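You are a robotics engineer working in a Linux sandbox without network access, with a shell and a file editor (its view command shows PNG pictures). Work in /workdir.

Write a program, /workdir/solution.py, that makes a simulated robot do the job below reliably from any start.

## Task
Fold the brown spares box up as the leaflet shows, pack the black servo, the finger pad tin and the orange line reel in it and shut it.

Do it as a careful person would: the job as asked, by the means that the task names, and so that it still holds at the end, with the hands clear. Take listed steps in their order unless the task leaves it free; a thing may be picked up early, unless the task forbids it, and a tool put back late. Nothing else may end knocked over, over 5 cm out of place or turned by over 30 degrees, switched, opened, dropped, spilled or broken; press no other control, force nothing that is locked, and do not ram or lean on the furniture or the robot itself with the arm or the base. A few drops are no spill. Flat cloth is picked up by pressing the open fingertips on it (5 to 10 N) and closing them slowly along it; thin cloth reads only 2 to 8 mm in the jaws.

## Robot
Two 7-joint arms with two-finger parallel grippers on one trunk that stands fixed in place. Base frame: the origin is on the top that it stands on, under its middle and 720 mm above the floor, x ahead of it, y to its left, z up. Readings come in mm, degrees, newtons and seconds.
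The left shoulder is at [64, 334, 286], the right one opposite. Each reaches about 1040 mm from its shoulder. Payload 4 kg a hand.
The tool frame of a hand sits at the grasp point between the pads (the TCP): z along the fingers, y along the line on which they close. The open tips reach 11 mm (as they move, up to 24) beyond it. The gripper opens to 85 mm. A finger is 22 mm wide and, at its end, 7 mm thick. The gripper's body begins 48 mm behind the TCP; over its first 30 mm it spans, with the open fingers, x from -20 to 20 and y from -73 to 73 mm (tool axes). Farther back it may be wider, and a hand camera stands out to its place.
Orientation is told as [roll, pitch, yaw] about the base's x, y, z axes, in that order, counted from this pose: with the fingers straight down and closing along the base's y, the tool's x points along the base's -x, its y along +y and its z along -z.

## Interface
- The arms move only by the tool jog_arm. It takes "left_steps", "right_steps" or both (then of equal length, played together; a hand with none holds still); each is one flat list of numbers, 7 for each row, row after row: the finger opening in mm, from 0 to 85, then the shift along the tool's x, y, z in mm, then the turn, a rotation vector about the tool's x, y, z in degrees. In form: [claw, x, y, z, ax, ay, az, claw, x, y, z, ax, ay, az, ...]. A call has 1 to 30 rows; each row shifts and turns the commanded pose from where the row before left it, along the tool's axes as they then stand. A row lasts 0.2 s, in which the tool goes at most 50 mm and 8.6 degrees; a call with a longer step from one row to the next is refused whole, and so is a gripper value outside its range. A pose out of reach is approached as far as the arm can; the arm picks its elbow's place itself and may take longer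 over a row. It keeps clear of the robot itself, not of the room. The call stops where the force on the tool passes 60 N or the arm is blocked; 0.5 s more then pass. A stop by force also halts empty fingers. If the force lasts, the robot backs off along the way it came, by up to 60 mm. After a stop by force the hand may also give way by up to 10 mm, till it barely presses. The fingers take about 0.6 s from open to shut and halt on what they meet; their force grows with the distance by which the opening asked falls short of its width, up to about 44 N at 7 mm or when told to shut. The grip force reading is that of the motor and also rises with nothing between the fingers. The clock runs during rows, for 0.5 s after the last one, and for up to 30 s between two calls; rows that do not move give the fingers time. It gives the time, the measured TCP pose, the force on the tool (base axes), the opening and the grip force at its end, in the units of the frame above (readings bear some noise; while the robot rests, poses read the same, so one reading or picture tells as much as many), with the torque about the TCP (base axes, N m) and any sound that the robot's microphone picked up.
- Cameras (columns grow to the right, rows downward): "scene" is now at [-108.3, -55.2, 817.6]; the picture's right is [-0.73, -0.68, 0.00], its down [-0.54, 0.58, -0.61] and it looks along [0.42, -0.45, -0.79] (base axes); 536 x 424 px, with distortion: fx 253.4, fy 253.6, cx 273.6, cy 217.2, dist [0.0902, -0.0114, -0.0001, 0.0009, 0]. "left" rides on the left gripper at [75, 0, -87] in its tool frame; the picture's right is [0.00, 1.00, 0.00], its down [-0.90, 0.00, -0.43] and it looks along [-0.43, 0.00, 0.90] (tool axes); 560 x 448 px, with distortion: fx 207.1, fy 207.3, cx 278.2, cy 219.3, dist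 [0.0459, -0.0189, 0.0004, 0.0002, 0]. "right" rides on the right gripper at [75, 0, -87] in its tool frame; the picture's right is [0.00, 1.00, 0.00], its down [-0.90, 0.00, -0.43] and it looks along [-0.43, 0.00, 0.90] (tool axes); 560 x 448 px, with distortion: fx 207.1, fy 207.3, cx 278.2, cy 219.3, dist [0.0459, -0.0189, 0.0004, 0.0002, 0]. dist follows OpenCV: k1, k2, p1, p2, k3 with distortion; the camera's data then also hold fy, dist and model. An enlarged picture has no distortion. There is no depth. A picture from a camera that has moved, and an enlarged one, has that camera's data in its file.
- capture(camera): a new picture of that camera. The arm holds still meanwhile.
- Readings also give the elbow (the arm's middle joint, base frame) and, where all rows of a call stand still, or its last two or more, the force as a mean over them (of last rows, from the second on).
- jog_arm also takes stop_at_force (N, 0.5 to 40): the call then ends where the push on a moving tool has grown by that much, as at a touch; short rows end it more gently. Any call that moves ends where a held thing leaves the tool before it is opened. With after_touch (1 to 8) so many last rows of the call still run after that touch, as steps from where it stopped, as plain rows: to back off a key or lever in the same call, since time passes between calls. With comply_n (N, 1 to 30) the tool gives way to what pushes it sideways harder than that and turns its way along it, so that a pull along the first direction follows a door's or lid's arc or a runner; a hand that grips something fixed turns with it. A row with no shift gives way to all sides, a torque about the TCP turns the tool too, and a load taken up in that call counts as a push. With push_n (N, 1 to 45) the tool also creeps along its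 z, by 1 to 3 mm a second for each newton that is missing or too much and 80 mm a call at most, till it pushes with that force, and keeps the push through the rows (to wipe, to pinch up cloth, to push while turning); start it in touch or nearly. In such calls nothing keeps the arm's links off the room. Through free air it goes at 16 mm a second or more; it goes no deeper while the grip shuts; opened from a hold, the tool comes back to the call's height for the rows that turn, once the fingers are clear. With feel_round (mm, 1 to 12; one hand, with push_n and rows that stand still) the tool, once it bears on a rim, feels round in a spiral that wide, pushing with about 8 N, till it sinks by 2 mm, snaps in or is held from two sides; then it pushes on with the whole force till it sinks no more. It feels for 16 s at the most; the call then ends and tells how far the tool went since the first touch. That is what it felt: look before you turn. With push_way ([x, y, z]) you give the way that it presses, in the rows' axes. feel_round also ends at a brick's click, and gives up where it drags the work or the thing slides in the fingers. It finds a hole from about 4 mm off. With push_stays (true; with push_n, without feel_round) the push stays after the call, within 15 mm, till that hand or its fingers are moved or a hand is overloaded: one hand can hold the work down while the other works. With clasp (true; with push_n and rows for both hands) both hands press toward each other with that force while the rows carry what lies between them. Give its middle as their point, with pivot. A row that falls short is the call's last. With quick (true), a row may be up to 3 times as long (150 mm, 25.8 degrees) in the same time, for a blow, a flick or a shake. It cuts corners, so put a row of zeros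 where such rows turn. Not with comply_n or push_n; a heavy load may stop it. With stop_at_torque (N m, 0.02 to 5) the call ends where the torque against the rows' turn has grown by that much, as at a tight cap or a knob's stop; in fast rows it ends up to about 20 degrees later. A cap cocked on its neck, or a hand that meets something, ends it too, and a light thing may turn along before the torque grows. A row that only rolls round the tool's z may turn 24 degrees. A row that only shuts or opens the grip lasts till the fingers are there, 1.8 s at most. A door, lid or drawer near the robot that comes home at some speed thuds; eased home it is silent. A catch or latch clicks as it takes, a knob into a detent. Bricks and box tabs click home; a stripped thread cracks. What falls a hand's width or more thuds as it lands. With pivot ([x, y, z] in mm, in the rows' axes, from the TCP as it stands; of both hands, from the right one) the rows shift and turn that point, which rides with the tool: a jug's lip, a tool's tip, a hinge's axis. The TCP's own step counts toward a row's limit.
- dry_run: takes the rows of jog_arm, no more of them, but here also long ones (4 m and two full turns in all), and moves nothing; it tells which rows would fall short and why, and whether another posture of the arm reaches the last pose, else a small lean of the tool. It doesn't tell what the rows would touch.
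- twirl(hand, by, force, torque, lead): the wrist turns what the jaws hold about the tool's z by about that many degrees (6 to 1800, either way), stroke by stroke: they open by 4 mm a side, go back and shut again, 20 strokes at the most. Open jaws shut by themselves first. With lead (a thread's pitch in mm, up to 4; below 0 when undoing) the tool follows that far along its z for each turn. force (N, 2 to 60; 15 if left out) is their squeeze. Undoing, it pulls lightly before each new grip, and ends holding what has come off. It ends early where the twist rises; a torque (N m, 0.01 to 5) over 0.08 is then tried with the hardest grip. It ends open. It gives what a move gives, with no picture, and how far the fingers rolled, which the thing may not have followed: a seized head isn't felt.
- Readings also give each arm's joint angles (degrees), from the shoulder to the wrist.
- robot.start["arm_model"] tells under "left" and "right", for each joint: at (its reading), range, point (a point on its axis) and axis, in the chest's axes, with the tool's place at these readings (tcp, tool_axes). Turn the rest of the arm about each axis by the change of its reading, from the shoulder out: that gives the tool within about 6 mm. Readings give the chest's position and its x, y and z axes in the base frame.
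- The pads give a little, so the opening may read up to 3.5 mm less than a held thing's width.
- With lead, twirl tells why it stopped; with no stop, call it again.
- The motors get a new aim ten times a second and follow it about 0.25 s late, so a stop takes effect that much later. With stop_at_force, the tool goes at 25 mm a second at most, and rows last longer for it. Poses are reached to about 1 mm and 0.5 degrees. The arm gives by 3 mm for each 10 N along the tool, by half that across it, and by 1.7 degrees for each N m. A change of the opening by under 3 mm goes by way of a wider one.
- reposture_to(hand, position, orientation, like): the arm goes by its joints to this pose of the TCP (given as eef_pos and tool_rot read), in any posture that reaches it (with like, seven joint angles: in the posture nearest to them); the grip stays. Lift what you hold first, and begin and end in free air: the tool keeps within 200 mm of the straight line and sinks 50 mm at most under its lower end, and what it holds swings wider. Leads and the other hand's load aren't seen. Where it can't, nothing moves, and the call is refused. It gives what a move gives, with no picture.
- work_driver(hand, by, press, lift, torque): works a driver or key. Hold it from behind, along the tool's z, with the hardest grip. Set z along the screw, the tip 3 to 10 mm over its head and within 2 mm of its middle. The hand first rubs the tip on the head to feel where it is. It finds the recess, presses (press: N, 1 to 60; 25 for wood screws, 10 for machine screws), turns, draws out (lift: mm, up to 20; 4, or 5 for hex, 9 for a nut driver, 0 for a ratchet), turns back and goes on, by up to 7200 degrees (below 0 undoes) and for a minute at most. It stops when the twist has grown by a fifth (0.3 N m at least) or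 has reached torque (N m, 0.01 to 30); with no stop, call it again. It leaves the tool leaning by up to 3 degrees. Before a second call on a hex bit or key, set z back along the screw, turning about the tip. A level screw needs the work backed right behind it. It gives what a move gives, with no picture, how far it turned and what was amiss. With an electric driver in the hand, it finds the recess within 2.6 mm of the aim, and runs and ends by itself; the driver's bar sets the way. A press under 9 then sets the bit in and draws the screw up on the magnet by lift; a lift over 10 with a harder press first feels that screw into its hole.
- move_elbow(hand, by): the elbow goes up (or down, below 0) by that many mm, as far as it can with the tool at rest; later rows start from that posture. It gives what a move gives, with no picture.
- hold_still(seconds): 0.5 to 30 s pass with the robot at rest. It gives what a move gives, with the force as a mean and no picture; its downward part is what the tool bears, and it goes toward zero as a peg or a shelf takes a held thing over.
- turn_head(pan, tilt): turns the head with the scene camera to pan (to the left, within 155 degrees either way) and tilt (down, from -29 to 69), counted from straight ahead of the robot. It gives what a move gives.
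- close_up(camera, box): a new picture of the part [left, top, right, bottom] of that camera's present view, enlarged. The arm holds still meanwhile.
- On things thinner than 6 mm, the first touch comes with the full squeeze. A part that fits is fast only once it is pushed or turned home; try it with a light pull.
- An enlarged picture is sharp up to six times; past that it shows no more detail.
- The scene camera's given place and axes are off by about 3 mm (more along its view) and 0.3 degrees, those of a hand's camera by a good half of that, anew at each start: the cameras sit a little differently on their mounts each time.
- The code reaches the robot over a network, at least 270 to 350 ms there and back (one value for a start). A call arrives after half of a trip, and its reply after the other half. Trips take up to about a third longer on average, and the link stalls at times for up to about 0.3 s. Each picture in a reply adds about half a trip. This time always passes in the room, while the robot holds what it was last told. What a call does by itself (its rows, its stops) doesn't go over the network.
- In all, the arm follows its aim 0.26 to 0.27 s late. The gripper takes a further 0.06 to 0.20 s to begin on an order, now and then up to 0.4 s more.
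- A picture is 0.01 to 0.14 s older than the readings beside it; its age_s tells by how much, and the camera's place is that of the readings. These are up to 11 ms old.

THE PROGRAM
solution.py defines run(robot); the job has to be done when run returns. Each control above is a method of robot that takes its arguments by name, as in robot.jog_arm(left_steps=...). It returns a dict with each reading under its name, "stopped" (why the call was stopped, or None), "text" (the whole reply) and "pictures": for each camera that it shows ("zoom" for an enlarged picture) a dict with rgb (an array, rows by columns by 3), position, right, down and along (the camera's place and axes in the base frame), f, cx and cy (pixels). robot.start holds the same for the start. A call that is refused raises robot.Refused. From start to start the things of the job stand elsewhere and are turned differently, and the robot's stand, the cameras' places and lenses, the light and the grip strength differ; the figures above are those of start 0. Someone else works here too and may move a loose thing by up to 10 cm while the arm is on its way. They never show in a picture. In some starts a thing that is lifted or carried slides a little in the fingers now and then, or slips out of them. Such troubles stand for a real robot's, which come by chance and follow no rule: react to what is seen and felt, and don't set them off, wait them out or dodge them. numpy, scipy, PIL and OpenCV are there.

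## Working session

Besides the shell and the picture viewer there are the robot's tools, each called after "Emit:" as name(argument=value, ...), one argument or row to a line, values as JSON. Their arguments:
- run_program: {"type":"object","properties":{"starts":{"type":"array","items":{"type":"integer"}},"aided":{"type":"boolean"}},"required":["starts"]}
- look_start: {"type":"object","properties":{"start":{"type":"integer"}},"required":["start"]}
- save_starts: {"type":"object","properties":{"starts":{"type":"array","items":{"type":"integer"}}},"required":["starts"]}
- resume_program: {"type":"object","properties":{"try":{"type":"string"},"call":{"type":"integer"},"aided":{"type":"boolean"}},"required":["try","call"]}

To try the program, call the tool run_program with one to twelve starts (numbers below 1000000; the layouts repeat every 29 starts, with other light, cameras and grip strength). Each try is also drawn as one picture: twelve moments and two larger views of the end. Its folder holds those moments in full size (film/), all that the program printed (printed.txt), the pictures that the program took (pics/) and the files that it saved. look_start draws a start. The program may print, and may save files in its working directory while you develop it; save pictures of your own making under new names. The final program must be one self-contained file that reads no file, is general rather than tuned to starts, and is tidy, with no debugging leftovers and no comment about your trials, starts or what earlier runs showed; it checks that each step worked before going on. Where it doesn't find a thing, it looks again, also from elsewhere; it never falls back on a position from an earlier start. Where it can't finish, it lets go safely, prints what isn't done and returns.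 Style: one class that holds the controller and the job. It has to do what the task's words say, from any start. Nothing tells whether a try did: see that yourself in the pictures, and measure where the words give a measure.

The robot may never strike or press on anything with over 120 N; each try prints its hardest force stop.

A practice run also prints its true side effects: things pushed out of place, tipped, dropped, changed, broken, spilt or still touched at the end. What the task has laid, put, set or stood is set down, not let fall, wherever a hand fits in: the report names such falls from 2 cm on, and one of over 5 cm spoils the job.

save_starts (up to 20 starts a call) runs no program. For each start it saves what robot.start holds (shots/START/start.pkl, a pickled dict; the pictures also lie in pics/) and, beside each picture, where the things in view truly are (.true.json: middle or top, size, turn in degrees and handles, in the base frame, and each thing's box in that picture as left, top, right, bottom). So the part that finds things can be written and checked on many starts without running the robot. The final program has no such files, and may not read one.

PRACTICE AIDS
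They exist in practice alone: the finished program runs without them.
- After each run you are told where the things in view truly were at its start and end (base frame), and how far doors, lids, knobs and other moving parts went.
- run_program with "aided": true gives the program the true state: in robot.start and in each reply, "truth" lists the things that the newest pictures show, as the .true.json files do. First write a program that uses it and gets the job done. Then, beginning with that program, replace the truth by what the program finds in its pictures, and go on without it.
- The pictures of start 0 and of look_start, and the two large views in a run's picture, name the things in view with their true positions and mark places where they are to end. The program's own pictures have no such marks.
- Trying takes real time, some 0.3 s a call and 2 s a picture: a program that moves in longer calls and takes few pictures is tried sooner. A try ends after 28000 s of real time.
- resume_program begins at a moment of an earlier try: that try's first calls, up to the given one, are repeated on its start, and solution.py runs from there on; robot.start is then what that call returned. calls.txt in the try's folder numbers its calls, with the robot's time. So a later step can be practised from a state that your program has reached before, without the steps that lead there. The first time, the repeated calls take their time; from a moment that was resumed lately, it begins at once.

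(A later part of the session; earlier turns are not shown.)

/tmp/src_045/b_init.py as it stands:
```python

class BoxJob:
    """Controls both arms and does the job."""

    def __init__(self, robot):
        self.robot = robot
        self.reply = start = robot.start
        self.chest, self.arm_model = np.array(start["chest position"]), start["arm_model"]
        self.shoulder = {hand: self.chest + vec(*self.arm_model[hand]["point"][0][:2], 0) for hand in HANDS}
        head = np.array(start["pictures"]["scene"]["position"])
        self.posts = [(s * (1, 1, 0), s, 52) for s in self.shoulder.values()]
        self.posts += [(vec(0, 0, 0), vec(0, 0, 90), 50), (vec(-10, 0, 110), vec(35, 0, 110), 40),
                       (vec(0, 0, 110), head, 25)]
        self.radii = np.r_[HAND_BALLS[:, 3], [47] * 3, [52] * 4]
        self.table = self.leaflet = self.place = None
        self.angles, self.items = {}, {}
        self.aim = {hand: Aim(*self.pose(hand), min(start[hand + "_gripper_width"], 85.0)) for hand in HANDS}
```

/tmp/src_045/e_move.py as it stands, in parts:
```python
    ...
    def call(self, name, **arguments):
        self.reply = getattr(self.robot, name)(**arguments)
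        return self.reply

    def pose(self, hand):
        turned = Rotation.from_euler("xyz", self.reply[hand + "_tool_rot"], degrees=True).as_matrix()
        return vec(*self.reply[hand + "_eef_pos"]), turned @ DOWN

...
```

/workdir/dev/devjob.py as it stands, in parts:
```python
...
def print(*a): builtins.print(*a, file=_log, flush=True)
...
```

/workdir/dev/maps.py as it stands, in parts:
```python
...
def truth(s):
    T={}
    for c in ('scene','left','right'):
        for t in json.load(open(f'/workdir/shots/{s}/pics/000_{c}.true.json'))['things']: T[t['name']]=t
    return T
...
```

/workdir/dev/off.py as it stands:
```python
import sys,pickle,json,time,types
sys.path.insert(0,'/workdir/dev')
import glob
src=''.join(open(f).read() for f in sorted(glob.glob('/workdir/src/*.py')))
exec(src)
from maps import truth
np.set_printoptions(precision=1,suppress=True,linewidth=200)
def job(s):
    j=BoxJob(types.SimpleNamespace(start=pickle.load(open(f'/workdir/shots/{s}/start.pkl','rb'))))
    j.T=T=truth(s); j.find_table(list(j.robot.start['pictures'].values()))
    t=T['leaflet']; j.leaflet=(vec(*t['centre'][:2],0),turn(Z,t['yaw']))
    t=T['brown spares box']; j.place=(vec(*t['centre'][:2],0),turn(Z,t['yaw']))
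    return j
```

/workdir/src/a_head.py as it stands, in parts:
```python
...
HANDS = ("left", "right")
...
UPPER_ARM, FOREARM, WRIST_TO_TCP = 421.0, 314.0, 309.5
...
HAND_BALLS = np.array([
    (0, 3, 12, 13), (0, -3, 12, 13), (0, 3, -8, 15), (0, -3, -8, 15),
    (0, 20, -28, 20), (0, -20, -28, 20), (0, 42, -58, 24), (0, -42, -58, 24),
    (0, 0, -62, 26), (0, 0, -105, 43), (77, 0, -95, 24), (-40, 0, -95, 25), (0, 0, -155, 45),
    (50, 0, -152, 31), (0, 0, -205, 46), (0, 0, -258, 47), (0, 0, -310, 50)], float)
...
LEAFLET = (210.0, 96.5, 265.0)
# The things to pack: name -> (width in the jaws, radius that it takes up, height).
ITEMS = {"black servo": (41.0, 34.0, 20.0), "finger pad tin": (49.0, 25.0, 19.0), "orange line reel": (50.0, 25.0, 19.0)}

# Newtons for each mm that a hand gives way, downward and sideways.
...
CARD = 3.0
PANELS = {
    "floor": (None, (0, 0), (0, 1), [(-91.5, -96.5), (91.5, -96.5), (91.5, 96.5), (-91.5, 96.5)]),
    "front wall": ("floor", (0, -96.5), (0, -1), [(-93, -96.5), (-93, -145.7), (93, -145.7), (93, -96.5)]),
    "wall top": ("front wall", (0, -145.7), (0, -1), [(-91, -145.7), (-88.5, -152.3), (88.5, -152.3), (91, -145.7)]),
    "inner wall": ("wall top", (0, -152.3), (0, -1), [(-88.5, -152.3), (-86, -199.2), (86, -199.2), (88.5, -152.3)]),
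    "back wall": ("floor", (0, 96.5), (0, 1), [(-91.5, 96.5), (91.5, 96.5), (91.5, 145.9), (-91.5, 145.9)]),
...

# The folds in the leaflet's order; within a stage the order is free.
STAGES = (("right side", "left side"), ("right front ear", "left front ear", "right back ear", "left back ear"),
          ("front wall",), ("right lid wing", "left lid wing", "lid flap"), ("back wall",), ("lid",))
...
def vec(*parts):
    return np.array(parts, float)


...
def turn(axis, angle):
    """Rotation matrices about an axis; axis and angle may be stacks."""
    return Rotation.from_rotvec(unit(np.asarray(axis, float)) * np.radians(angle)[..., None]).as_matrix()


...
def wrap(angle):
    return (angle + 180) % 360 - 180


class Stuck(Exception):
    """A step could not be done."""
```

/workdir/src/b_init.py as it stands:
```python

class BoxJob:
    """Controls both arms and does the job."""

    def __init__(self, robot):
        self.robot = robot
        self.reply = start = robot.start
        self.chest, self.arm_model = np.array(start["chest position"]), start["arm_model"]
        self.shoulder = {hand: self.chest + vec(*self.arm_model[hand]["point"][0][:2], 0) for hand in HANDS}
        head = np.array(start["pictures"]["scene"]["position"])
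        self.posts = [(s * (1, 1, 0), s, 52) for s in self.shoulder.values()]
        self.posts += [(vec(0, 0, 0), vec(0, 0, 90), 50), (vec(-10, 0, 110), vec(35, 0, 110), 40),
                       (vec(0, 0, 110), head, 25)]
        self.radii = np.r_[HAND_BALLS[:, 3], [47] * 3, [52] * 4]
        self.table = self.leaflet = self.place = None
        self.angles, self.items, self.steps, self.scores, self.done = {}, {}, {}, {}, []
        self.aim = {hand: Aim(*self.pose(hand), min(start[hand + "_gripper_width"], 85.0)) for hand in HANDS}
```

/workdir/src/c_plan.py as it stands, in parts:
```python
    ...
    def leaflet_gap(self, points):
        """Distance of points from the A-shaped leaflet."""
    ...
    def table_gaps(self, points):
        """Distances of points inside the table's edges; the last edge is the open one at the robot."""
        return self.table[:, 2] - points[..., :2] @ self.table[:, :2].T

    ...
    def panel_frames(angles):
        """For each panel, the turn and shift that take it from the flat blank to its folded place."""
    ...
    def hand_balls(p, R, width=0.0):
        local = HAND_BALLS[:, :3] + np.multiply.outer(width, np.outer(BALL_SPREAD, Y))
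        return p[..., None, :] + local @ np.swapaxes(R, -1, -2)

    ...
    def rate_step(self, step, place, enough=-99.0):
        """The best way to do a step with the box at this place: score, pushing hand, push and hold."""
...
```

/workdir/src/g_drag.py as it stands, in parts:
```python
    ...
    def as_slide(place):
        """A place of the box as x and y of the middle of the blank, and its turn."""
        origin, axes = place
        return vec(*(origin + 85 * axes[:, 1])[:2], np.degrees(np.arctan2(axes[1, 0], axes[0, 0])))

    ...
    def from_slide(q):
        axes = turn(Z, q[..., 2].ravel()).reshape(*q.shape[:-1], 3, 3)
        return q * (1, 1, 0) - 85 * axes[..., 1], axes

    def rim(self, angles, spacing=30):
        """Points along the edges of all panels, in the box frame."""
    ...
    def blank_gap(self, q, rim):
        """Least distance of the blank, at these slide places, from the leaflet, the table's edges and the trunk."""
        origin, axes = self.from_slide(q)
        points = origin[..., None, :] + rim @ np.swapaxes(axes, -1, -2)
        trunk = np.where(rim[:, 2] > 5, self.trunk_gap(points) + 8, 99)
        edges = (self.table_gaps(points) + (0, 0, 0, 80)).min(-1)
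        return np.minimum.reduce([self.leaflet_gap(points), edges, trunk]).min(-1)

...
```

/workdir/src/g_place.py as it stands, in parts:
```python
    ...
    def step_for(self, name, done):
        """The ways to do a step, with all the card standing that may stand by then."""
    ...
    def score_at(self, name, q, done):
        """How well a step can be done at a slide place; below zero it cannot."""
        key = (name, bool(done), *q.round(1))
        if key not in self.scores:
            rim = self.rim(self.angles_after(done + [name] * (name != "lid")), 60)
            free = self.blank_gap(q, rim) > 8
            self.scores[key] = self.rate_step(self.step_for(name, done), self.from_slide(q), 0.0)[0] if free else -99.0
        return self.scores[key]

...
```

```bash
cat /tmp/o1 /tmp/o2; cd /workdir; ls runs/045*/ runs/045*/pics | head -30; python - <<'E'
import sys; sys.path.insert(0,'/workdir/dev')
from maps import truth
for s in (22,25): print(truth(s)['tape roll'])
T=truth(0)
for k,v in T.items(): print(k,v)
E
```

```text
25: [55,-89,-1] > [55,-89,-1]RS(26) > [228,97,-16]LS,RBE(11) > [298,129,-55]RFE,LBE(17) > [334,218,-38]LFE,FW,RLW(13) > [201,42,-18]LLW,LF,BW(19) > [119,156,-94]L(20)  166s
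19: [223,-386,77] FAIL 0s
0: [192,-374,76] > [267,-396,76]RS,LS,RFE,LFE,RBE,LBE,FW(8) > [381,-345,65]RLW,LLW,LF,BW,L(12)  28s
2: [232,205,-5] > [189,171,-5]RS,LS,RFE,RBE(11) > [229,195,19]LFE,LBE,FW,LF(8) > [279,96,13]LLW(19) > [249,30,38]RLW,BW(19) > [290,51,14]L(22)  66s
4: [286,-344,18] > [284,-375,18]RS,LS,RFE,LFE,RBE(15) > [368,-330,66]LBE,FW,RLW,LLW,LF,BW,L(12)  25s
6: [182,-236,71] > [274,-391,71]RS,LS,RFE,LFE,RBE,LBE,FW(11) > [368,-330,66]RLW,LLW,LF,BW,L(12)  36s
8: [255,232,4] > [184,193,4]RS,LS,RFE,RBE(9) > [231,173,17]LFE,LBE,FW,LF(8) > [237,281,-4]RLW,LLW,BW,L(11)  49s
10: [228,-340,56] > [228,-340,56]RS,LS,RFE,LFE,RBE(14) > [373,-377,60]LBE,FW,RLW,LLW,LF,BW(13) > [372,-328,59]L(21)  43s
12: [130,-191,75] > [368,-320,75]RS,LS,RFE,LFE,RBE,LBE,FW,RLW,LLW(12) > [389,-328,69]LF,BW,L(20)  39s
14: [274,-327,15] > [274,-327,15]RS,LS,RFE,LFE,RBE(11) > [387,-348,61]LBE,FW,RLW,LLW,LF,BW,L(11)  17s
16: [213,191,-9] > [218,214,-9]RS,LS,RFE(10) > [241,356,2]LFE,RBE(21) > [280,338,-41]LBE,FW,LLW,LF(12) > [267,268,-5]RLW,BW,L(18)  43s
18: [260,-263,22] > [251,-309,22]RS,LS,RFE,LFE,RBE(15) > [381,-345,65]LBE,FW,RLW,LLW,LF,BW,L(12)  20s
20: [187,193,14] > [244,-73,14]RS,LS,RFE,RBE,LBE(11) > [302,-188,33]LFE,FW,RLW,LLW,LF,BW,L(9)  25s
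22: [226,-329,64] > [226,-329,64]RS,LS,RFE,LFE,RBE(13) > [376,-351,54]LBE,FW,RLW,LLW,LF,BW,L(9)  18s
24: [160,-188,59] > [201,-289,59]RS,LS,RFE,LFE,RBE(17) > [386,-317,66]LBE,FW,RLW,LLW,LF,BW,L(12)  20s
26: [237,-270,54] > [226,-335,54]RS,LS,RFE,LFE,RBE(17) > [373,-377,60]LBE,FW,RLW,LLW,LF,BW(12) > [372,-328,59]L(21)  26s
28: [205,-236,51] > [226,-326,51]RS,LS,RFE,LFE,RBE(17) > [342,-400,58]LBE,FW,RLW,LLW(12) > [372,-336,59]LF,BW,L(21)  26s
1: [157,167,17] > [204,-12,17]RS,LS,RFE,RBE(17) > [282,-79,34]LFE,LBE,FW,RLW,LF(14) > [275,-22,6]LLW,BW,L(20)  53s
3: [240,282,-5] > [195,171,-5]RS,LS,RFE(8) > [164,91,19]RBE(19) > [312,-98,54]LFE,LBE,FW,RLW,LLW,LF,BW(18) > [266,-41,7]L(22)  48s
5: [211,143,-17] > [165,153,-17]RS(20) > [170,-8,33]LS,RFE,RBE(21) > [312,-98,54]LFE,LBE,FW,RLW,LLW,LF,BW(18) > [262,-47,6]L(20)  57s
7: [264,-325,40] > [264,-325,40]RS,LS,RFE,LFE,RBE(16) > [369,-377,57]LBE,FW,RLW,LLW,LF,BW(12) > [372,-328,59]L(21)  33s
9: [150,232,4] > [150,232,4]RS(12) > [200,-1,25]LS,RFE,RBE(19) > [312,-98,54]LFE,LBE,FW,RLW,LLW,LF,BW(18) > [265,-22,5]L(27)  47s
11: [150,-142,29] > [258,-291,29]RS,LS,RFE,LFE,RBE(17) > [371,-350,62]LBE,FW,RLW,LLW,LF,BW,L(12)  22s
13: [220,220,-19] > [136,244,-19]RS(23) > [183,202,-1]LS,RFE,RBE(9) > [214,180,23]LFE,LBE,FW(13) > [223,293,-5]RLW,LLW,LF,BW,L(13)  38s
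15: [159,-178,78] > [400,-352,78]RS,LS,RFE,LFE,RBE,LBE,FW,RLW,LLW(11) > [406,-323,70]LF,BW,L(22)  39s
17: [234,370,17] > [208,207,17]RS,LS,RFE,RBE(11) > [301,146,19]LFE,LBE,FW,LLW,LF(12) > [268,-32,1]RLW,BW,L(18)  56s
21: [165,222,10] > [193,29,10]RS,LS,RFE,RBE(9) > [329,-70,52]LFE,LBE,FW,RLW,LLW,LF,BW(12) > [277,-30,8]L(22)  53s
23: [222,185,-18] > [203,107,-18]RS,LS,RFE,RBE(8) > [264,113,7]LFE,LBE,FW,RLW,LLW,LF,BW,L(4)  23s
27: [193,-375,76] > [377,-379,76]RS,LS,RFE,LFE,RBE,LBE,FW,RLW,LLW(11) > [384,-338,61]LF,BW,L(20)  27s
runs/045_start17/:
calls.pkl
calls.txt
film
film.png
log.txt
pics
printed.txt
solution.py
states.pkl

runs/045_start17/pics:
282_scene.json
282_scene.png
319_scene.json
319_scene.png
320_zoom.json
320_zoom.png
{'name': 'tape roll', 'centre': [330.0, 259.0, 562.0], 'size': [108.0, 36.0, 108.0], 'yaw': -45.0, 'tilt': 0, 'foot_top_z': [508.0, 616.0]}
{'name': 'tape roll', 'centre': [566.0, 200.0, 562.0], 'size': [108.0, 36.0, 108.0], 'yaw': -90.0, 'tilt': 0, 'foot_top_z': [508.0, 616.0]}
brown spares box {'name': 'brown spares box', 'centre': [274.0, -395.0, 2.0], 'size': [183.0, 193.0, 3.0], 'yaw': 76.0, 'tilt': 0, 'foot_top_z': [0.0, 3.0], 'box': [427, 135, 595, 264]}
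black servo {'name': 'black servo', 'centre': [477.0, -571.0, 10.0], 'size': [54.0, 41.0, 20.0], 'yaw': -32.0, 'tilt': 0, 'foot_top_z': [0.0, 20.0]}
brown spares box inside {'name': 'brown spares box inside', 'top': [272.0, -394.0, 3.0], 'size': [156.0, 156.0], 'yaw': 76.0}
finger pad tin {'name': 'finger pad tin', 'centre': [426.0, -644.0, 10.0], 'size': [49.0, 49.0, 19.0], 'yaw': 170.0, 'tilt': 0, 'foot_top_z': [0.0, 19.0], 'box': [332, 268, 354, 294]}
orange line reel {'name': 'orange line reel', 'centre': [608.0, -422.0, 10.0], 'size': [50.0, 50.0, 19.0], 'yaw': 155.0, 'tilt': 0, 'foot_top_z': [0.0, 19.0]}
leaflet {'name': 'leaflet', 'centre': [529.0, -107.0, 133.0], 'size': [420.0, 193.0, 265.0], 'yaw': -44.0, 'tilt': 0, 'foot_top_z': [0.0, 265.0], 'box': [495, 276, 595, 436]}
brown spares box left side {'name': 'brown spares box left side', 'centre': [247.0, -507.0, 2.0], 'moves': 'turns', 'axis': [-0.97, 0.24, 0.0], 'pivot': [253.0, -483.0, 2.0], 'now': 0.0, 'shut_open': [90.0, 0.0], 'box': [402, 127, 499, 244]}
brown spares box left front ear {'name': 'brown spares box left front ear', 'centre': [366.0, -536.0, 2.0], 'handles': [[390.0, -532.0, 2.0]], 'moves': 'turns', 'axis': [-0.24, -0.97, 0.0], 'pivot': [337.0, -530.0, 2.0], 'now': -0.0, 'shut_open': [90.0, 0.0], 'box': [393, 238, 427, 269]}
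brown spares box right side {'name': 'brown spares box right side', 'centre': [301.0, -282.0, 2.0], 'moves': 'turns', 'axis': [0.97, -0.24, 0.0], 'pivot': [296.0, -306.0, 2.0], 'now': 0.0, 'shut_open': [90.0, 0.0], 'box': [516, 167, 595, 268]}
brown spares box left back ear {'name': 'brown spares box left back ear', 'centre': [130.0, -479.0, 2.0], 'handles': [[111.0, -464.0, 2.0]], 'moves': 'turns', 'axis': [0.24, 0.97, 0.0], 'pivot': [156.0, -486.0, 2.0], 'now': 0.0, 'shut_open': [90.0, 0.0], 'box': [469, 85, 525, 136]}
brown spares box right front ear {'name': 'brown spares box right front ear', 'centre': [420.0, -311.0, 2.0], 'handles': [[442.0, -320.0, 2.0]], 'moves': 'turns', 'axis': [-0.24, -0.97, 0.0], 'pivot': [392.0, -303.0, 2.0], 'now': -0.0, 'shut_open': [90.0, 0.0], 'box': [496, 264, 536, 291]}
brown spares box right back ear {'name': 'brown spares box right back ear', 'centre': [184.0, -253.0, 2.0], 'handles': [[163.0, -253.0, 2.0]], 'moves': 'turns', 'axis': [0.24, 0.97, 0.0], 'pivot': [211.0, -259.0, 2.0], 'now': 0.0, 'shut_open': [90.0, 0.0]}
```

```bash
cd /workdir; python - <<'E'
import sys; sys.path.insert(0,'/workdir/dev')
from off import *
j=job(19); q=j.as_slide(j.place); rim=j.rim({},30); P=j.place[0]+rim@j.place[1].T
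print(j.leaflet_gap(P).min(), j.table_gaps(P).min(0), j.table)
for n in STAGES[0]: print(j.rate_step(j.step_for(n,[]),j.place))
for d in itertools.product((0,40,80),(-40,0,40)):
    x=q+(*d,0); P=j.from_slide(x)[0]+rim@j.place[1].T
    print(d,round(j.leaflet_gap(P).min()), j.table_gaps(P).min(0).round(), [round(j.rate_step(j.step_for(n,[]),j.from_slide(x))[0]) for n in STAGES[0]])
E
```

```text
33.937297350758406 [ 378.5  334.4  210.5 -100.5] [[   0.7   -0.7 1095.8]
 [   0.7    0.7  454.1]
 [  -0.7    0.7   60.6]
 [  -0.7   -0.7  241.6]]
(np.float64(19.703487457060312), 'left', np.int64(38), np.int64(27))
(np.float64(25.70323831599271), 'right', np.int64(33), np.int64(102))
(0, -40) 56 [ 350.  363.  239. -129.] [4, 21]
(0, 0) 34 [ 379.  334.  211. -100.] [20, 26]
(0, 40) 12 [407. 306. 182. -72.] [20, 26]
(40, -40) 26 [ 322.  334.  267. -100.] [2, 26]
(40, 0) 4 [350. 306. 239. -72.] [20, 26]
(40, 40) -19 [379. 278. 211. -44.] [20, 26]
(80, -40) -5 [294. 306. 295. -72.] [6, 28]
(80, 0) -27 [322. 278. 267. -44.] [15, 26]
(80, 40) -49 [350. 250. 239. -16.] [16, 24]
```

```bash
cd /workdir; python - <<'E'
p='src/g_place.py'; s=open(p).read()
s=s.replace('''            free = self.blank_gap(q, rim) > 8
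''','''            free = self.blank_gap(q, rim[rim[:, 2] > 5]) > 8
''')
open(p,'w').write(s)
E
cat > src/d_see.py <<'E'

    # ------------------------------------------------------------------ seeing

    def view(self, picture):
        """A picture freed of distortion, as its projection and masks of the kinds of colour.

        Colours are judged against the green of the table. What the robot hides is left out.
        """
        lens = np.array([(picture["f"], 0, picture["cx"]), (0, picture.get("fy", picture["f"]), picture["cy"]), (0, 0, 1)])
        rgb = cv2.GaussianBlur(picture["rgb"].astype(np.float32), (0, 0), .7) + 4
        rgb = cv2.undistort(rgb, lens, vec(*picture.get("dist", (0,) * 5)))
        seen = cv2.erode((rgb.min(-1) > 3.9).astype(np.uint8), np.ones((3, 3), np.uint8))
        rgb = np.maximum(rgb, 4)
        a, b = np.log(rgb[..., 1] / rgb[..., 0]), np.log(rgb[..., 1] / rgb[..., 2])
        green = (a > .18) & (a < .55) & (b > .1) & (rgb[..., 1] > 45)
        a0, b0, g0 = [np.median(c[green]) for c in (a, b, rgb[..., 1])] if green.sum() > 2000 else (.33, .25, 100)
        a, b, light = a - a0, b - b0, rgb.max(-1) / g0
        view = dict(eye=vec(*picture["position"]), matrix=lens @ [picture["right"], picture["down"], picture["along"]])
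        plain = (a > -.72) & (a < .2) & (b > -.11) & (b < .4) & (light > .25) & (seen > 0)
        view["card"] = np.clip(-(a + .25) / .12, -1, 1) * plain
        view["table"] = (np.abs(a) < .15) & (np.abs(b) < .15) & (light > .25) & (seen > 0)
        for centre, radius in self.robot_balls():
            u, v, depth = self.project(view, centre)
            if depth > radius + 15 and np.hypot(u - lens[0, 2], v - lens[1, 2]) < 3 * lens[0, 0]:
                stretch = np.linalg.norm(centre - view["eye"]) / depth
                cv2.circle(seen, (int(u), int(v)), int(lens[0, 0] * radius * stretch / depth), 0, -1)
        seen = seen > 0
        view.update(seen=seen, green=seen & (a > -.15), ground=view["table"] | (view["card"] > .9) & (b > 0),
                    white=seen & (np.abs(a + .33) < .12) & (b < -.07) & (b > -.4) & (light > .7),
                    orange=seen & (a < -.8) & (b > .3), purple=seen & (a < -.35) & (b < -.5))
        return view

    def robot_balls(self):
        """Middles and radii of balls that cover the arms as they stand, and the trunk."""
        bars, balls = list(self.posts), []
        for hand in HANDS:
            p, R = self.pose(hand)
            elbow = vec(*self.reply[hand + "_elbow"])
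            bars += [(self.shoulder[hand], elbow, 58), (elbow, p - WRIST_TO_TCP * R[:, 2], 52)]
            balls += zip(self.hand_balls(p, R, self.reply[hand + "_gripper_width"]), HAND_BALLS[:, 3] + 2)
        return balls + [(centre, radius) for a, b, radius in bars for centre in np.linspace(a, b, 24)]

    def look(self, *cameras):
        return [self.view(self.call("capture", camera=camera)["pictures"][camera]) for camera in cameras]

    @staticmethod
    def project(view, points):
        """Pixel columns, rows and depths of base frame points."""
        u, v, depth = np.moveaxis((points - view["eye"]) @ view["matrix"].T, -1, 0)
        return u / np.maximum(depth, 1), v / np.maximum(depth, 1), depth

    def sample(self, view, image, points):
        """Values of an image of this view at base frame points; zero outside it."""
        u, v, depth = self.project(view, points)
        rows, columns = image.shape
        inside = (depth > 1) & (u > 0) & (v > 0) & (u < columns - 1) & (v < rows - 1)
        return image[np.clip(v + .5, 0, rows - 1).astype(int), np.clip(u + .5, 0, columns - 1).astype(int)] * inside

    def silhouette(self, view, bodies):
        """The mask of what these convex bodies, each a set of points, cover in a view."""
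        mask = np.zeros(view["seen"].shape, np.uint8)
        u, v, depth = self.project(view, np.concatenate(bodies))
        pixels, first = (16 * np.c_[u, v]).astype(np.int32), 0
        for body in bodies:
            part = slice(first, first + len(body))
            ahead, first = pixels[part][depth[part] > 10], part.stop
            if len(ahead) > 2:
                cv2.fillConvexPoly(mask, cv2.convexHull(ahead), 1, shift=4)
        return mask

    def fit(self, views, scores, shape, start, strides, finest):
        """Finds the x, y, turn and further angles at which a shape covers most of what the scores favour.

        Gives them with that sum, and with the share of the covered scores that agree.
        """
        scores = [score.astype(np.float32) for score in scores]
        moves = [m for m in itertools.product((-1, 0, 1), repeat=3) if any(m)]
        moves = np.pad(sorted(moves, key=np.count_nonzero), ((0, 0), (0, len(start) - 3)))
        moves = np.r_[moves, np.eye(len(start))[3:], -np.eye(len(start))[3:]] * strides

        def covered(q, images):
            bodies = shape(q)
            masks = [self.silhouette(view, bodies) for view in views]
            return sum(cv2.mean(image, mask)[0] * cv2.countNonZero(mask) for image, mask in zip(images, masks))

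        q, best, scale = start, covered(start, scores), 1.0
        while scale >= finest:
            before = best
            for move in moves * scale:
                while True:
                    worth = covered(q + move, scores) - 3 * np.abs(q + move - start)[3:].sum()
                    if worth <= best + .5:
                        break
                    q, best = q + move, worth
            scale = scale if best > before + 5 / scale ** .5 else scale / 2
        return q, best, covered(q, scores) / max(covered(q, [np.abs(score) for score in scores]), 1)

    def table_grid(self, height, spacing=8.0):
        axis = np.arange(-1200, 1400, spacing)
        return np.stack(np.broadcast_arrays(axis[:, None], axis, height), -1)

    def find_table(self, views):
        """The table top as four edges (outward normal, offset), the long one at the robot last."""
        grid = self.table_grid(0.0)
        top = np.any([self.sample(view, view["table"], grid) for view in views], 0)
        top = cv2.morphologyEx(top.astype(np.uint8), cv2.MORPH_OPEN, np.ones((5, 5), np.uint8))
        count, labels, stats, _ = cv2.connectedComponentsWithStats(top)
        points = grid[np.isin(labels, [i for i in range(1, count) if stats[i, 4] > 400])][:, :2]
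        if len(points) < 2000:
            raise Setback("the table top was not seen")
        angles = np.radians(np.arange(0, 90, .5))[:, None] + np.arange(4) * np.pi / 2
        normals = np.stack([np.cos(angles), np.sin(angles)], -1)
        offsets = np.percentile(normals @ points[::3].T, 99.7, axis=-1) + 4
        best = np.argmin((offsets[:, 0] + offsets[:, 2]) * (offsets[:, 1] + offsets[:, 3]))
        edges = np.c_[normals[best], offsets[best]]
        front = np.argmin(edges[:, 2] + 3 * (edges[:, 2] + np.roll(edges[:, 2], 2)))
        self.table = np.roll(edges, 3 - front, 0)

    def densest(self, views, images, height, size, spacing=8.0):
        """The spot over the table where these images of the views hold most in a square of that size, and its share."""
        grid = self.table_grid(height, spacing)
        found = np.max([self.sample(view, image.astype(np.float32), grid) for view, image in zip(views, images)], 0)
        found = cv2.GaussianBlur(found * (self.table_gaps(grid).min(-1) > 0), (0, 0), size / spacing / 3)
        return grid.reshape(-1, 3)[np.argmax(found)] * (1, 1, 0), found.max()

    @staticmethod
    def placed(bodies, q):
        """Bodies shifted and turned to a place given as x, y and turn."""
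        c, s = np.cos(np.radians(q[2])), np.sin(np.radians(q[2]))
        return [body @ ((c, s, 0), (-s, c, 0), (0, 0, 1)) + (q[0], q[1], 0) for body in bodies]

    def leaflet_shape(self, q):
        half, foot, top = LEAFLET
        faces = [np.array([(x, side * foot * (1 - t), top * t) for x in np.linspace(-half, half, 6) for t in (0, .5, 1)])
                 for side in (-1, 1)]
        return self.placed(faces, q)

    def find_leaflet(self, views):
        spot = self.densest(views, [view["white"] for view in views], 130.0, 250)[0]
        scores = [view["white"] * 1.0 - view["green"] for view in views]
        fits = [self.fit(views, scores, self.leaflet_shape, vec(*spot[:2], yaw), (48, 48, 12), .25) for yaw in (0, 45, 90, 135)]
        q, _, agreed = self.fit(views, scores, self.leaflet_shape, max(fits, key=lambda f: f[1])[0], (12, 12, 3), .1)
        if agreed < .7:
            raise Setback("the leaflet was not seen")
        self.leaflet = vec(*q[:2], 0), turn(Z, q[2])

    def box_shape(self, q, angles):
        """The panels as sets of points, with the middle of the blank at a slide place."""
        key = tuple(angles.items())
        if key != self.shaped[0]:
            frames = self.panel_frames(angles)
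            self.shaped = key, [PANEL_POINTS[name] @ R.T + t - 85 * Y for name, (R, t) in frames.items()]
        return self.placed(self.shaped[1], q)

    def fit_box(self, views, start, loose, stride, finest):
        """Fits the box's place and the angles of the loose panels; gives both, the sum and the agreeing share."""
        def angles(q):
            return {**self.angles, **dict(zip(loose, q[3:]))}

        start = vec(*start, *(self.angles.get(name, 0) for name in loose))
        strides = stride * vec(1, 1, .25, *[2] * len(loose))
        q, worth, agreed = self.fit(views, [view["card"] for view in views], lambda q: self.box_shape(q, angles(q)),
                                    start, strides, finest / stride)
        return q[:3], angles(q), worth, agreed

    def find_blank(self, views):
        """Finds the flat blank anywhere on the table."""
        spot = self.densest(views, [view["card"] > .5 for view in views], 0.0, 400)[0]
        fits = [self.fit_box(views, vec(*spot[:2], yaw), [], 48, 6) for yaw in range(0, 360, 45)]
        q, _, _, agreed = self.fit_box(views, max(fits, key=lambda f: f[2])[0], [], 4, 1)
        if agreed < .85:
            raise Setback("the blank was not seen")
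        self.place = self.from_slide(q)

    def item_shape(self, name, q, level):
        radius, height = ITEMS[name][1:]
        if name == SERVO:
            outlines = [[(x, y) for x in (-a, a) for y in (b, c)] for a, b, c in SERVO_BLOCKS]
        else:
            outlines = [[(radius * np.cos(a), radius * np.sin(a)) for a in np.arange(16) * np.pi / 8]]
        return self.placed([np.array([(x, y, level + z) for x, y in outline for z in (0, height)]) for outline in outlines], q)

    def find_item(self, name, views):
        """Finds a thing by its colour and fits its outline; tells whether it was seen."""
        marks, scores = [], []
        for view in views:
            hidden = self.leaflet_shape(vec(*self.leaflet[0][:2], heading_of(self.leaflet[1])))
            for other, (centre, yaw) in self.items.items():
                hidden += self.item_shape(other, vec(*centre[:2], yaw), 0) if other != name and name == TIN else []
            free = cv2.dilate(self.silhouette(view, hidden), np.ones((7, 7), np.uint8)) == 0
            mark = view[ITEM_COLOURS[name]] & free
            if name == TIN:
                mark &= cv2.dilate((view["orange"] | view["purple"]).astype(np.uint8), np.ones((9, 9), np.uint8)) == 0
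            marks.append(mark)
            scores.append((view["seen"] & ~view["ground"]) * 1.0 - view["ground"])
        spot, share = self.densest(views, marks, ITEMS[name][2], 40, 4.0)
        if share < .15:
            return False
        level = CARD * self.on_card(spot)
        fits = [self.fit(views, scores, lambda q: self.item_shape(name, q, level), vec(*spot[:2], yaw),
                         (4, 4, 12 * (name == SERVO)), .1) for yaw in (range(0, 360, 45) if name == SERVO else [0])]
        q, _, agreed = max(fits, key=lambda f: f[1])
        if agreed < .6 or np.linalg.norm(q[:2] - spot[:2]) > 25:
            return False
        self.items[name] = vec(*q[:2], level), q[2]
        return True

    def on_card(self, spot):
        x, y, _ = (spot - self.place[0]) @ self.place[1]
        return abs(x) < 92 and -97 < y < 329
E
python - <<'E'
p='/workdir/src/a_head.py'; s=open(p).read()
s=s.replace('''ITEMS = {"black servo": (41.0, 34.0, 20.0), "finger pad tin": (49.0, 25.0, 19.0), "orange line reel": (50.0, 25.0, 19.0)}
''','''SERVO, REEL, TIN = "black servo", "orange line reel", "finger pad tin"
ITEMS = {SERVO: (41.0, 34.0, 20.0), REEL: (50.0, 25.0, 19.0), TIN: (49.0, 24.5, 19.0)}
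ITEM_COLOURS = {SERVO: "purple", REEL: "orange", TIN: "white"}
SERVO_BLOCKS = ((27, -20.5, 20.5),)
''')
s=s.replace('''
# The folds in the leaflet's''','''
# Each panel as points along its edges, on both faces.
PANEL_POINTS = {
    name: np.array([(*point, z) for a, b in zip(outline, outline[1:] + outline[:1]) for z in (0, CARD)
                    for point in np.linspace(a, b, int(np.hypot(*np.subtract(a, b)) / 50) + 1, endpoint=False)])
    for name, (_, _, _, outline) in PANELS.items()}

# The folds in the leaflet's''')
s=s.replace('''class Stuck(Exception):
    """A step could not be done."""
''','''def heading_of(axes):
    return np.degrees(np.arctan2(axes[1, 0], axes[0, 0]))


class Setback(Exception):
    """A step did not work out this time."""
''')
open(p,'w').write(s)
p='/workdir/src/b_init.py'; s=open(p).read()
s=s.replace("        self.table = self.leaflet = self.place = None\n","        self.table = self.leaflet = self.place = None\n        self.shaped = None, None\n")
open(p,'w').write(s)
E
sed -i 's/Stuck/Setback/g' src/*.py
sed -i 's/j.find_table(list(j.robot.start\[.pictures.\].values()))/j.V={c:j.view(p) for c,p in j.robot.start["pictures"].items()}; j.find_table(list(j.V.values()))/' dev/off.py
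cat > /tmp/v.py <<'E'
import sys,time; sys.path.insert(0,'/workdir/dev')
import os; os.environ['OMP_NUM_THREADS']='1'; os.environ['OPENBLAS_NUM_THREADS']='1'
from off import *
cv2.setNumThreads(1)
for s in eval(sys.argv[1]):
    j=job(s); t=time.time(); L,B=j.leaflet,j.place; V=[j.V['scene']] if len(sys.argv)<3 else list(j.V.values()); out=f'{s}:'
    try:
        j.find_leaflet(V); out+=f' leaf {(j.leaflet[0]-L[0])[:2]@L[1][:2,:2]} {wrap(2*(heading_of(j.leaflet[1])-heading_of(L[1])))/2:.1f}'
        j.find_blank(V); out+=f' blank {(j.place[0]-B[0])[:2]} {wrap(heading_of(j.place[1])-heading_of(B[1])):.1f}'
        for n in ITEMS:
            ok=j.find_item(n,V); T=j.T.get(n)
            out+=f' {n.split()[-1]} '+('MISS' if not ok else '?' if not T else f"{j.items[n][0][:2]-T['centre'][:2]}"+(f" {wrap(2*(j.items[n][1]-T['yaw']))/2:.0f}" if n==SERVO else ''))
    except Setback as e: out+=repr(e)
    print(out,f'{time.time()-t:.0f}s',flush=True)
E
(python /tmp/v.py "range(0,29,2)" > /tmp/o1 2>&1 &  python /tmp/v.py "range(1,29,2)" > /tmp/o2 2>&1; wait); cat /tmp/o1 /tmp/o2
```

```text
0: leaf [27.  49.7] -2.5 blank [ 5.7 -6.8] 0.5 servo MISS reel MISS tin MISS 5s
2: leaf [-0.2  4. ] -2.1 blank [-2.9  4.2] 1.0 servo MISS reel MISS tin [-66. 743.] 4s
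4: leaf [-6.6 36.6] -9.5 blank [-6.1 -4. ] -0.2 servo MISS reel MISS tin MISS 5s
6: leaf [ 3.8 58.9] -5.0 blank [4.7 6.4] 0.8 servo MISS reel MISS tin MISS 5s
8: leaf [-0. 19.] 7.1 blank [-2.2 -4.6] 1.2 servo MISS reel MISS tin MISS 4s
10: leaf [123.5 -44.2] 53.8 blank [ 5.1 -2.6] 0.8 servo MISS reel MISS tin MISS 4s
12: leaf [ 2.5 50.1] -1.2 blank [-4.8  5.4] 0.2 servo MISS reel MISS tin MISS 4s
14: leaf [16.3 53.1] 0.4 blank [ 5.7 -5.9] 0.5 servo MISS reel MISS tin [-38.5 306. ] 3s
16: leaf [ 3.5 42.9] -0.6 blank [-2.9 -3. ] 0.2 servo MISS reel MISS tin MISS 4s
18: leaf [19.6 50.6] -2.8 blank [13.9 -4.4] 0.8 servo MISS reel MISS tin MISS 5s
20: leaf [-4.9 25.8] 8.4 blank [1.2 2.4] -0.2 servo MISS reel MISS tin [141.  50.] 4s
22: leaf [ 7.3 57.4] -2.2 blank [6.4 7.7] 0.0 servo MISS reel MISS tin [-44. 554.] 3s
24: leaf [ 3.  52.3] -0.2 blank [-3.1  5.2] 0.0 servo MISS reel MISS tin MISS 4s
26: leaf [14.8 48.8] -3.8 blank [ 2.2 -2.4] 0.5 servo MISS reel MISS tin MISS 4s
28: leaf [ 2.2 49.8] -2.0 blank [-1.7  2.8] 0.2 servo MISS reel MISS tin MISS 3s
1: leaf [-10.7  35.1] 2.8 blank [-1.5  2.6] -0.2 servo MISS reel MISS tin MISS 5s
3: leaf [-8.  29.5] 9.0 blank [1.  5.3] 0.2 servo MISS reel MISS tin MISS 5s
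5: leaf [-1.9 33.5] -1.4 blank [-3.2  0.8] -0.2 servo MISS reel MISS tin MISS 3s
7: leaf [15.  53.5] -1.5 blank [ 5.6 -0.1] 0.0 servo MISS reel MISS tin MISS 3s
9: leaf [-1.1 40. ] -0.8 blank [-3.4 -3.8] -0.2 servo MISS reel MISS tin MISS 3s
11: leaf [10.  41.8] -1.4 blank [-3.1 -6. ] 0.5 servo MISS reel MISS tin MISS 4s
13: leaf [-1. 12.] -4.5 blank [-1.7  3.6] 0.0 servo MISS reel MISS tin MISS 4s
15: leaf [11.  44.2] -3.8 blank [ 4.1 -1. ] -0.2 servo MISS reel MISS tin MISS 3s
17: leaf [-9.5 43.4] 2.5 blank [3.2 3.8] 0.2 servo MISS reel MISS tin MISS 3s
19: leaf [ 6.2 53.6] -0.8 blank [-4.7  7.1] 1.5 servo MISS reel MISS tin MISS 4s
21: leaf [ 0.4 36.2] 0.5 blank [-0.9 -1.6] 0.2 servo MISS reel MISS tin MISS 4s
23: leaf [ 7.3 14.2] -4.0 blank [-5.9 -5. ] 0.2 servo MISS reel MISS tin MISS 4s
25: leaf [-2.8 66.6] -0.2 blank [9.3 0. ] 0.5 servo MISS reel MISS tin MISS 4s
27: leaf [ 74.2 -51.6] 41.2 blank [3.7 0.5] 0.8 servo MISS reel MISS tin [  6. 559.] 4s
```

```bash
cd /workdir; cat > /tmp/m.py <<'E'
import sys,time; sys.path.insert(0,'/workdir/dev')
from off import *
def paint(v):
    im=np.full(v['seen'].shape+(3,),60,np.uint8); im[v['green']]=(0,90,0); im[v['table']]=(0,170,0); im[v['card']>.5]=(60,110,170)
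    im[~v['seen']]//=2; im[v['white']]=255; im[v['orange']]=(0,100,255); im[v['purple']]=(255,0,200); return im
if __name__=='__main__':
  rows=[]
  for s in eval(sys.argv[1]):
    j=job(s); v=j.V['scene']; p=j.robot.start['pictures']['scene']
    K=np.array([(p['f'],0,p['cx']),(0,p['fy'],p['cy']),(0,0,1)]); im=cv2.undistort(p['rgb'][...,::-1].copy(),K,np.array(p['dist']))
    m=j.silhouette(v,j.leaflet_shape(vec(*j.leaflet[0][:2],heading_of(j.leaflet[1])))); cv2.drawContours(im,cv2.findContours(m,0,1)[0],-1,(0,0,255))
    rows.append(np.vstack([im,paint(v)]))
  cv2.imwrite('/tmp/a.png',np.hstack(rows))
E
python /tmp/m.py "[0,6,17]"
```

```text
(no output)
```

View /tmp/a.png

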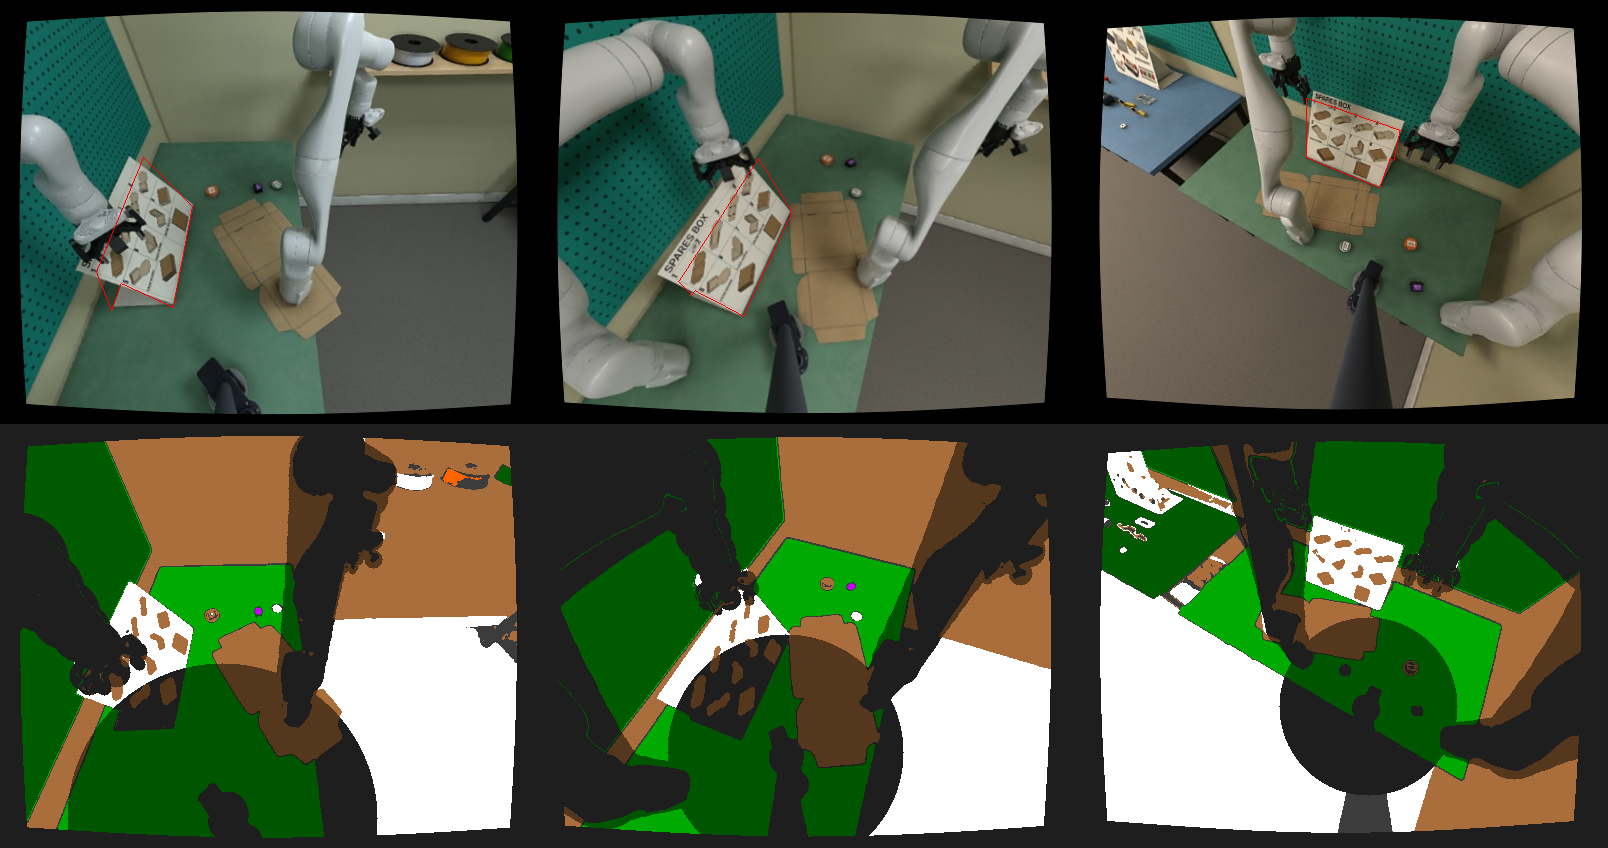

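```bash
cd /workdir; python - <<'E'
import sys; sys.path.insert(0,'/workdir/dev')
from off import *
tiles=[]
for s in (0,1,4,6,8,11,17,20,22,25,27,28):
    j=job(s); row=[]
    for c in ('scene','left','right'):
        p=j.robot.start['pictures'][c]; v=j.V[c]
        K=np.array([(p['f'],0,p['cx']),(0,p['fy'],p['cy']),(0,0,1)]); im=cv2.undistort(p['rgb'][...,::-1].copy(),K,np.array(p['dist']))
        for n in ITEMS:
            if n not in j.T: continue
            u,w,d=j.project(v,vec(*j.T[n]['centre']))
            h=int(45*p['f']/d)
            if d>50 and h<u<im.shape[1]-h and h<w<im.shape[0]-h and v['seen'][int(w),int(u)]|(c=='scene'): row.append((d,n,cv2.resize(im[int(w)-h:int(w)+h,int(u)-h:int(u)+h],(110,110),interpolation=cv2.INTER_NEAREST)))
    row=[r[2] for r in sorted(row,key=lambda r:(r[1],r[0]))][:6]
    tiles.append(np.vstack(row+[np.zeros((110,110,3),np.uint8)]*(6-len(row))))
cv2.imwrite('/tmp/a.png',np.hstack(tiles))
E
```

```text
(no output)
```

View /tmp/a.png

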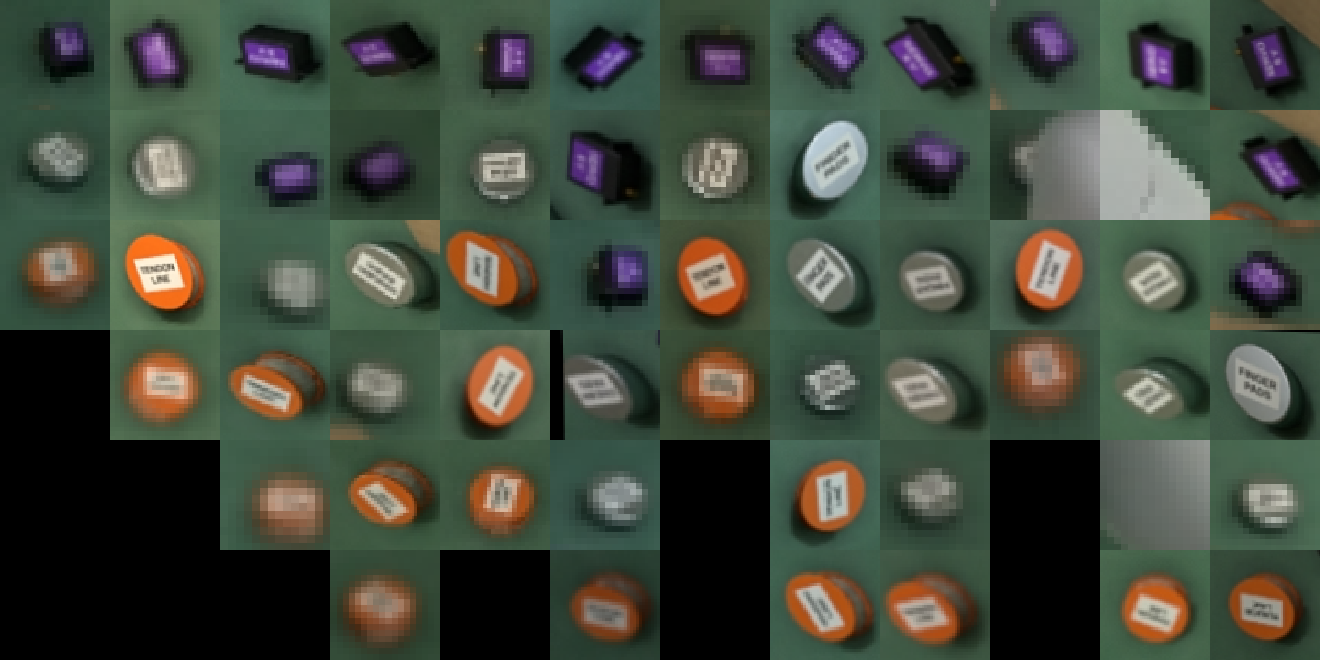

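```bash
cd /workdir; python - <<'E'
p='src/b_init.py'; s=open(p).read()
s=s.replace('''(vec(0, 0, 110), head, 25)]''','''(vec(0, 0, 110), head * .7, 25), (head * .7, head, 45)]''')
open(p,'w').write(s)
p='src/d_see.py'; s=open(p).read()
s=s.replace("list(self.posts), []","self.posts[:-1], []")
open(p,'w').write(s)
E
python - <<'E'
import sys; sys.path.insert(0,'/workdir/dev')
from off import *
from scipy.optimize import minimize
J=[job(s) for s in range(0,29,2)]
def shape(j,x):
    f,ty,tz,by,jt=x; q=vec(*j.leaflet[0][:2],heading_of(j.leaflet[1]))
    A=vec(f,0); T=vec(ty,tz); B=vec(by,0); Jn=A+jt/100*(T-A)
    return j.placed([np.array([(xx,*(a+t*(b-a))) for xx in np.linspace(-210,210,6) for t in (0,.5,1)]) for a,b in ((A,T),(B,Jn))],q)
def cost(x):
    return -sum(((v['white']&(v['light']>0) if 0 else v['white'])*1.0-v['green'])[j.silhouette(v,shape(j,x))>0].sum() for j in J for v in j.V.values())
x=vec(-96.5,37,265,96.5,100); c=cost(x)
for st in (8,4,2):
    for _ in range(2):
        for k in range(5):
            for sg in (1,-1):
                while 1:
                    y=x.copy(); y[k]+=sg*st; d=cost(y)
                    if d<c-1 and y[4]<=100: x,c=y,d
                    else: break
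    print(x,c)
for s in range(0,29,2):
    j=J[s//2]; p=j.robot.start['pictures']['scene']; v=j.V['scene']
    K=np.array([(p['f'],0,p['cx']),(0,p['fy'],p['cy']),(0,0,1)]); rgb=cv2.undistort(cv2.GaussianBlur(p['rgb'].astype('f4'),(0,0),.7)+4,K,np.array(p['dist']))+1e-3
    a,b=np.log(rgb[...,1]/rgb[...,0]),np.log(rgb[...,1]/rgb[...,2]); a-=np.median(a[v['table']]); b-=np.median(b[v['table']]); L=rgb.max(-1)/np.median(rgb[...,1][v['table']])
    out=f'{s} '
    m=(j.silhouette(v,j.box_shape(j.as_slide(j.place),{}))>0)&(v['card']>.5); out+='card a %.2f b %.2f '%(np.percentile(a[m],1),np.percentile(b[m],99))
    for n in ITEMS:
        if n in j.T:
            m=j.silhouette(v,j.item_shape(n,vec(*j.T[n]['centre'][:2],j.T[n]['yaw']),0))>0
            if m.any(): out+=f"| {n[:5]} a {np.percentile(a[m],25):.2f} b {np.percentile(b[m],25):.2f} {np.percentile(b[m],75):.2f} L {np.percentile(L[m],60):.2f} "
    print(out)
E
```

```text
[-96.5  53.  265.  -31.5 100. ] -834035.0
[-96.5  53.  265.  -31.5 100. ] -834035.0
[-98.5  53.  265.  -37.5  92. ] -834208.0
0 card a -0.54 b 0.15 | black a -0.40 b -0.53 0.02 L 0.69 | orang a -0.75 b 0.03 0.18 L 1.37 | finge a -0.33 b -0.12 -0.01 L 1.00 
2 card a -0.51 b 0.18 | black a -0.56 b -0.69 -0.06 L 0.77 | orang a -0.69 b -0.01 0.18 L 1.44 | finge a -0.29 b -0.16 -0.07 L 1.13 
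4 card a -0.51 b 0.14 | black a -0.41 b -0.55 -0.02 L 0.74 | orang a -0.60 b 0.05 0.10 L 1.17 | finge a -0.28 b -0.09 0.01 L 0.96 
6 card a -0.53 b 0.16 | black a -0.48 b -0.58 0.02 L 0.63 | orang a -0.68 b 0.04 0.15 L 1.29 | finge a -0.31 b -0.14 -0.01 L 1.09 
8 card a -0.52 b 0.15 | black a -0.61 b -0.75 -0.02 L 0.81 | orang a -0.85 b -0.00 0.35 L 1.61 | finge a -0.32 b -0.17 -0.09 L 1.14 
10 card a -0.53 b 0.23 | black a -0.45 b -0.62 -0.05 L 0.87 | orang a -0.69 b 0.02 0.19 L 1.49 | finge a -0.30 b -0.13 -0.01 L 1.10 
12 card a -0.54 b 0.26 | black a -0.48 b -0.55 -0.03 L 1.06 | orang a -0.77 b 0.04 0.29 L 1.90 | finge a -0.31 b -0.15 -0.02 L 1.14 
14 card a -0.53 b 0.16 | black a -0.33 b -0.22 -0.22 L 2.02 | orang a -0.70 b 0.04 0.26 L 1.41 | finge a -0.30 b -0.15 -0.02 L 1.10 
16 card a -0.49 b 0.16 | black a -0.53 b -0.64 -0.03 L 0.80 | orang a -0.73 b 0.01 0.25 L 1.50 | finge a -0.23 b -0.14 -0.02 L 0.98 
18 card a -0.53 b 0.16 | black a -0.29 b -0.25 -0.01 L 0.91 | orang a -0.71 b 0.03 0.15 L 1.26 | finge a -0.29 b -0.12 0.03 L 0.85 
20 card a -0.53 b 0.22 | black a -0.63 b -0.73 -0.05 L 0.95 | orang a -0.81 b 0.06 0.30 L 1.53 | finge a -0.30 b -0.16 -0.05 L 1.04 
22 card a -0.54 b 0.16 | black a -0.40 b -0.47 0.00 L 0.90 | orang a -0.65 b 0.04 0.13 L 1.29 | finge a -0.30 b -0.11 -0.00 L 0.97 
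24 card a -0.54 b 0.16 | black a -0.46 b -0.52 -0.01 L 0.87 | orang a -0.83 b 0.05 0.32 L 1.68 | finge a -0.32 b -0.14 -0.03 L 1.12 
26 card a -0.52 b 0.14 | black a -0.51 b -0.58 0.00 L 0.75 | orang a -0.71 b 0.02 0.24 L 1.46 | finge a -0.32 b -0.16 -0.05 L 1.16 
28 card a -0.52 b 0.16 | black a -0.50 b -0.60 -0.02 L 0.79 | orang a -0.69 b 0.05 0.20 L 1.51 | finge a -0.30 b -0.15 -0.03 L 1.21 
```

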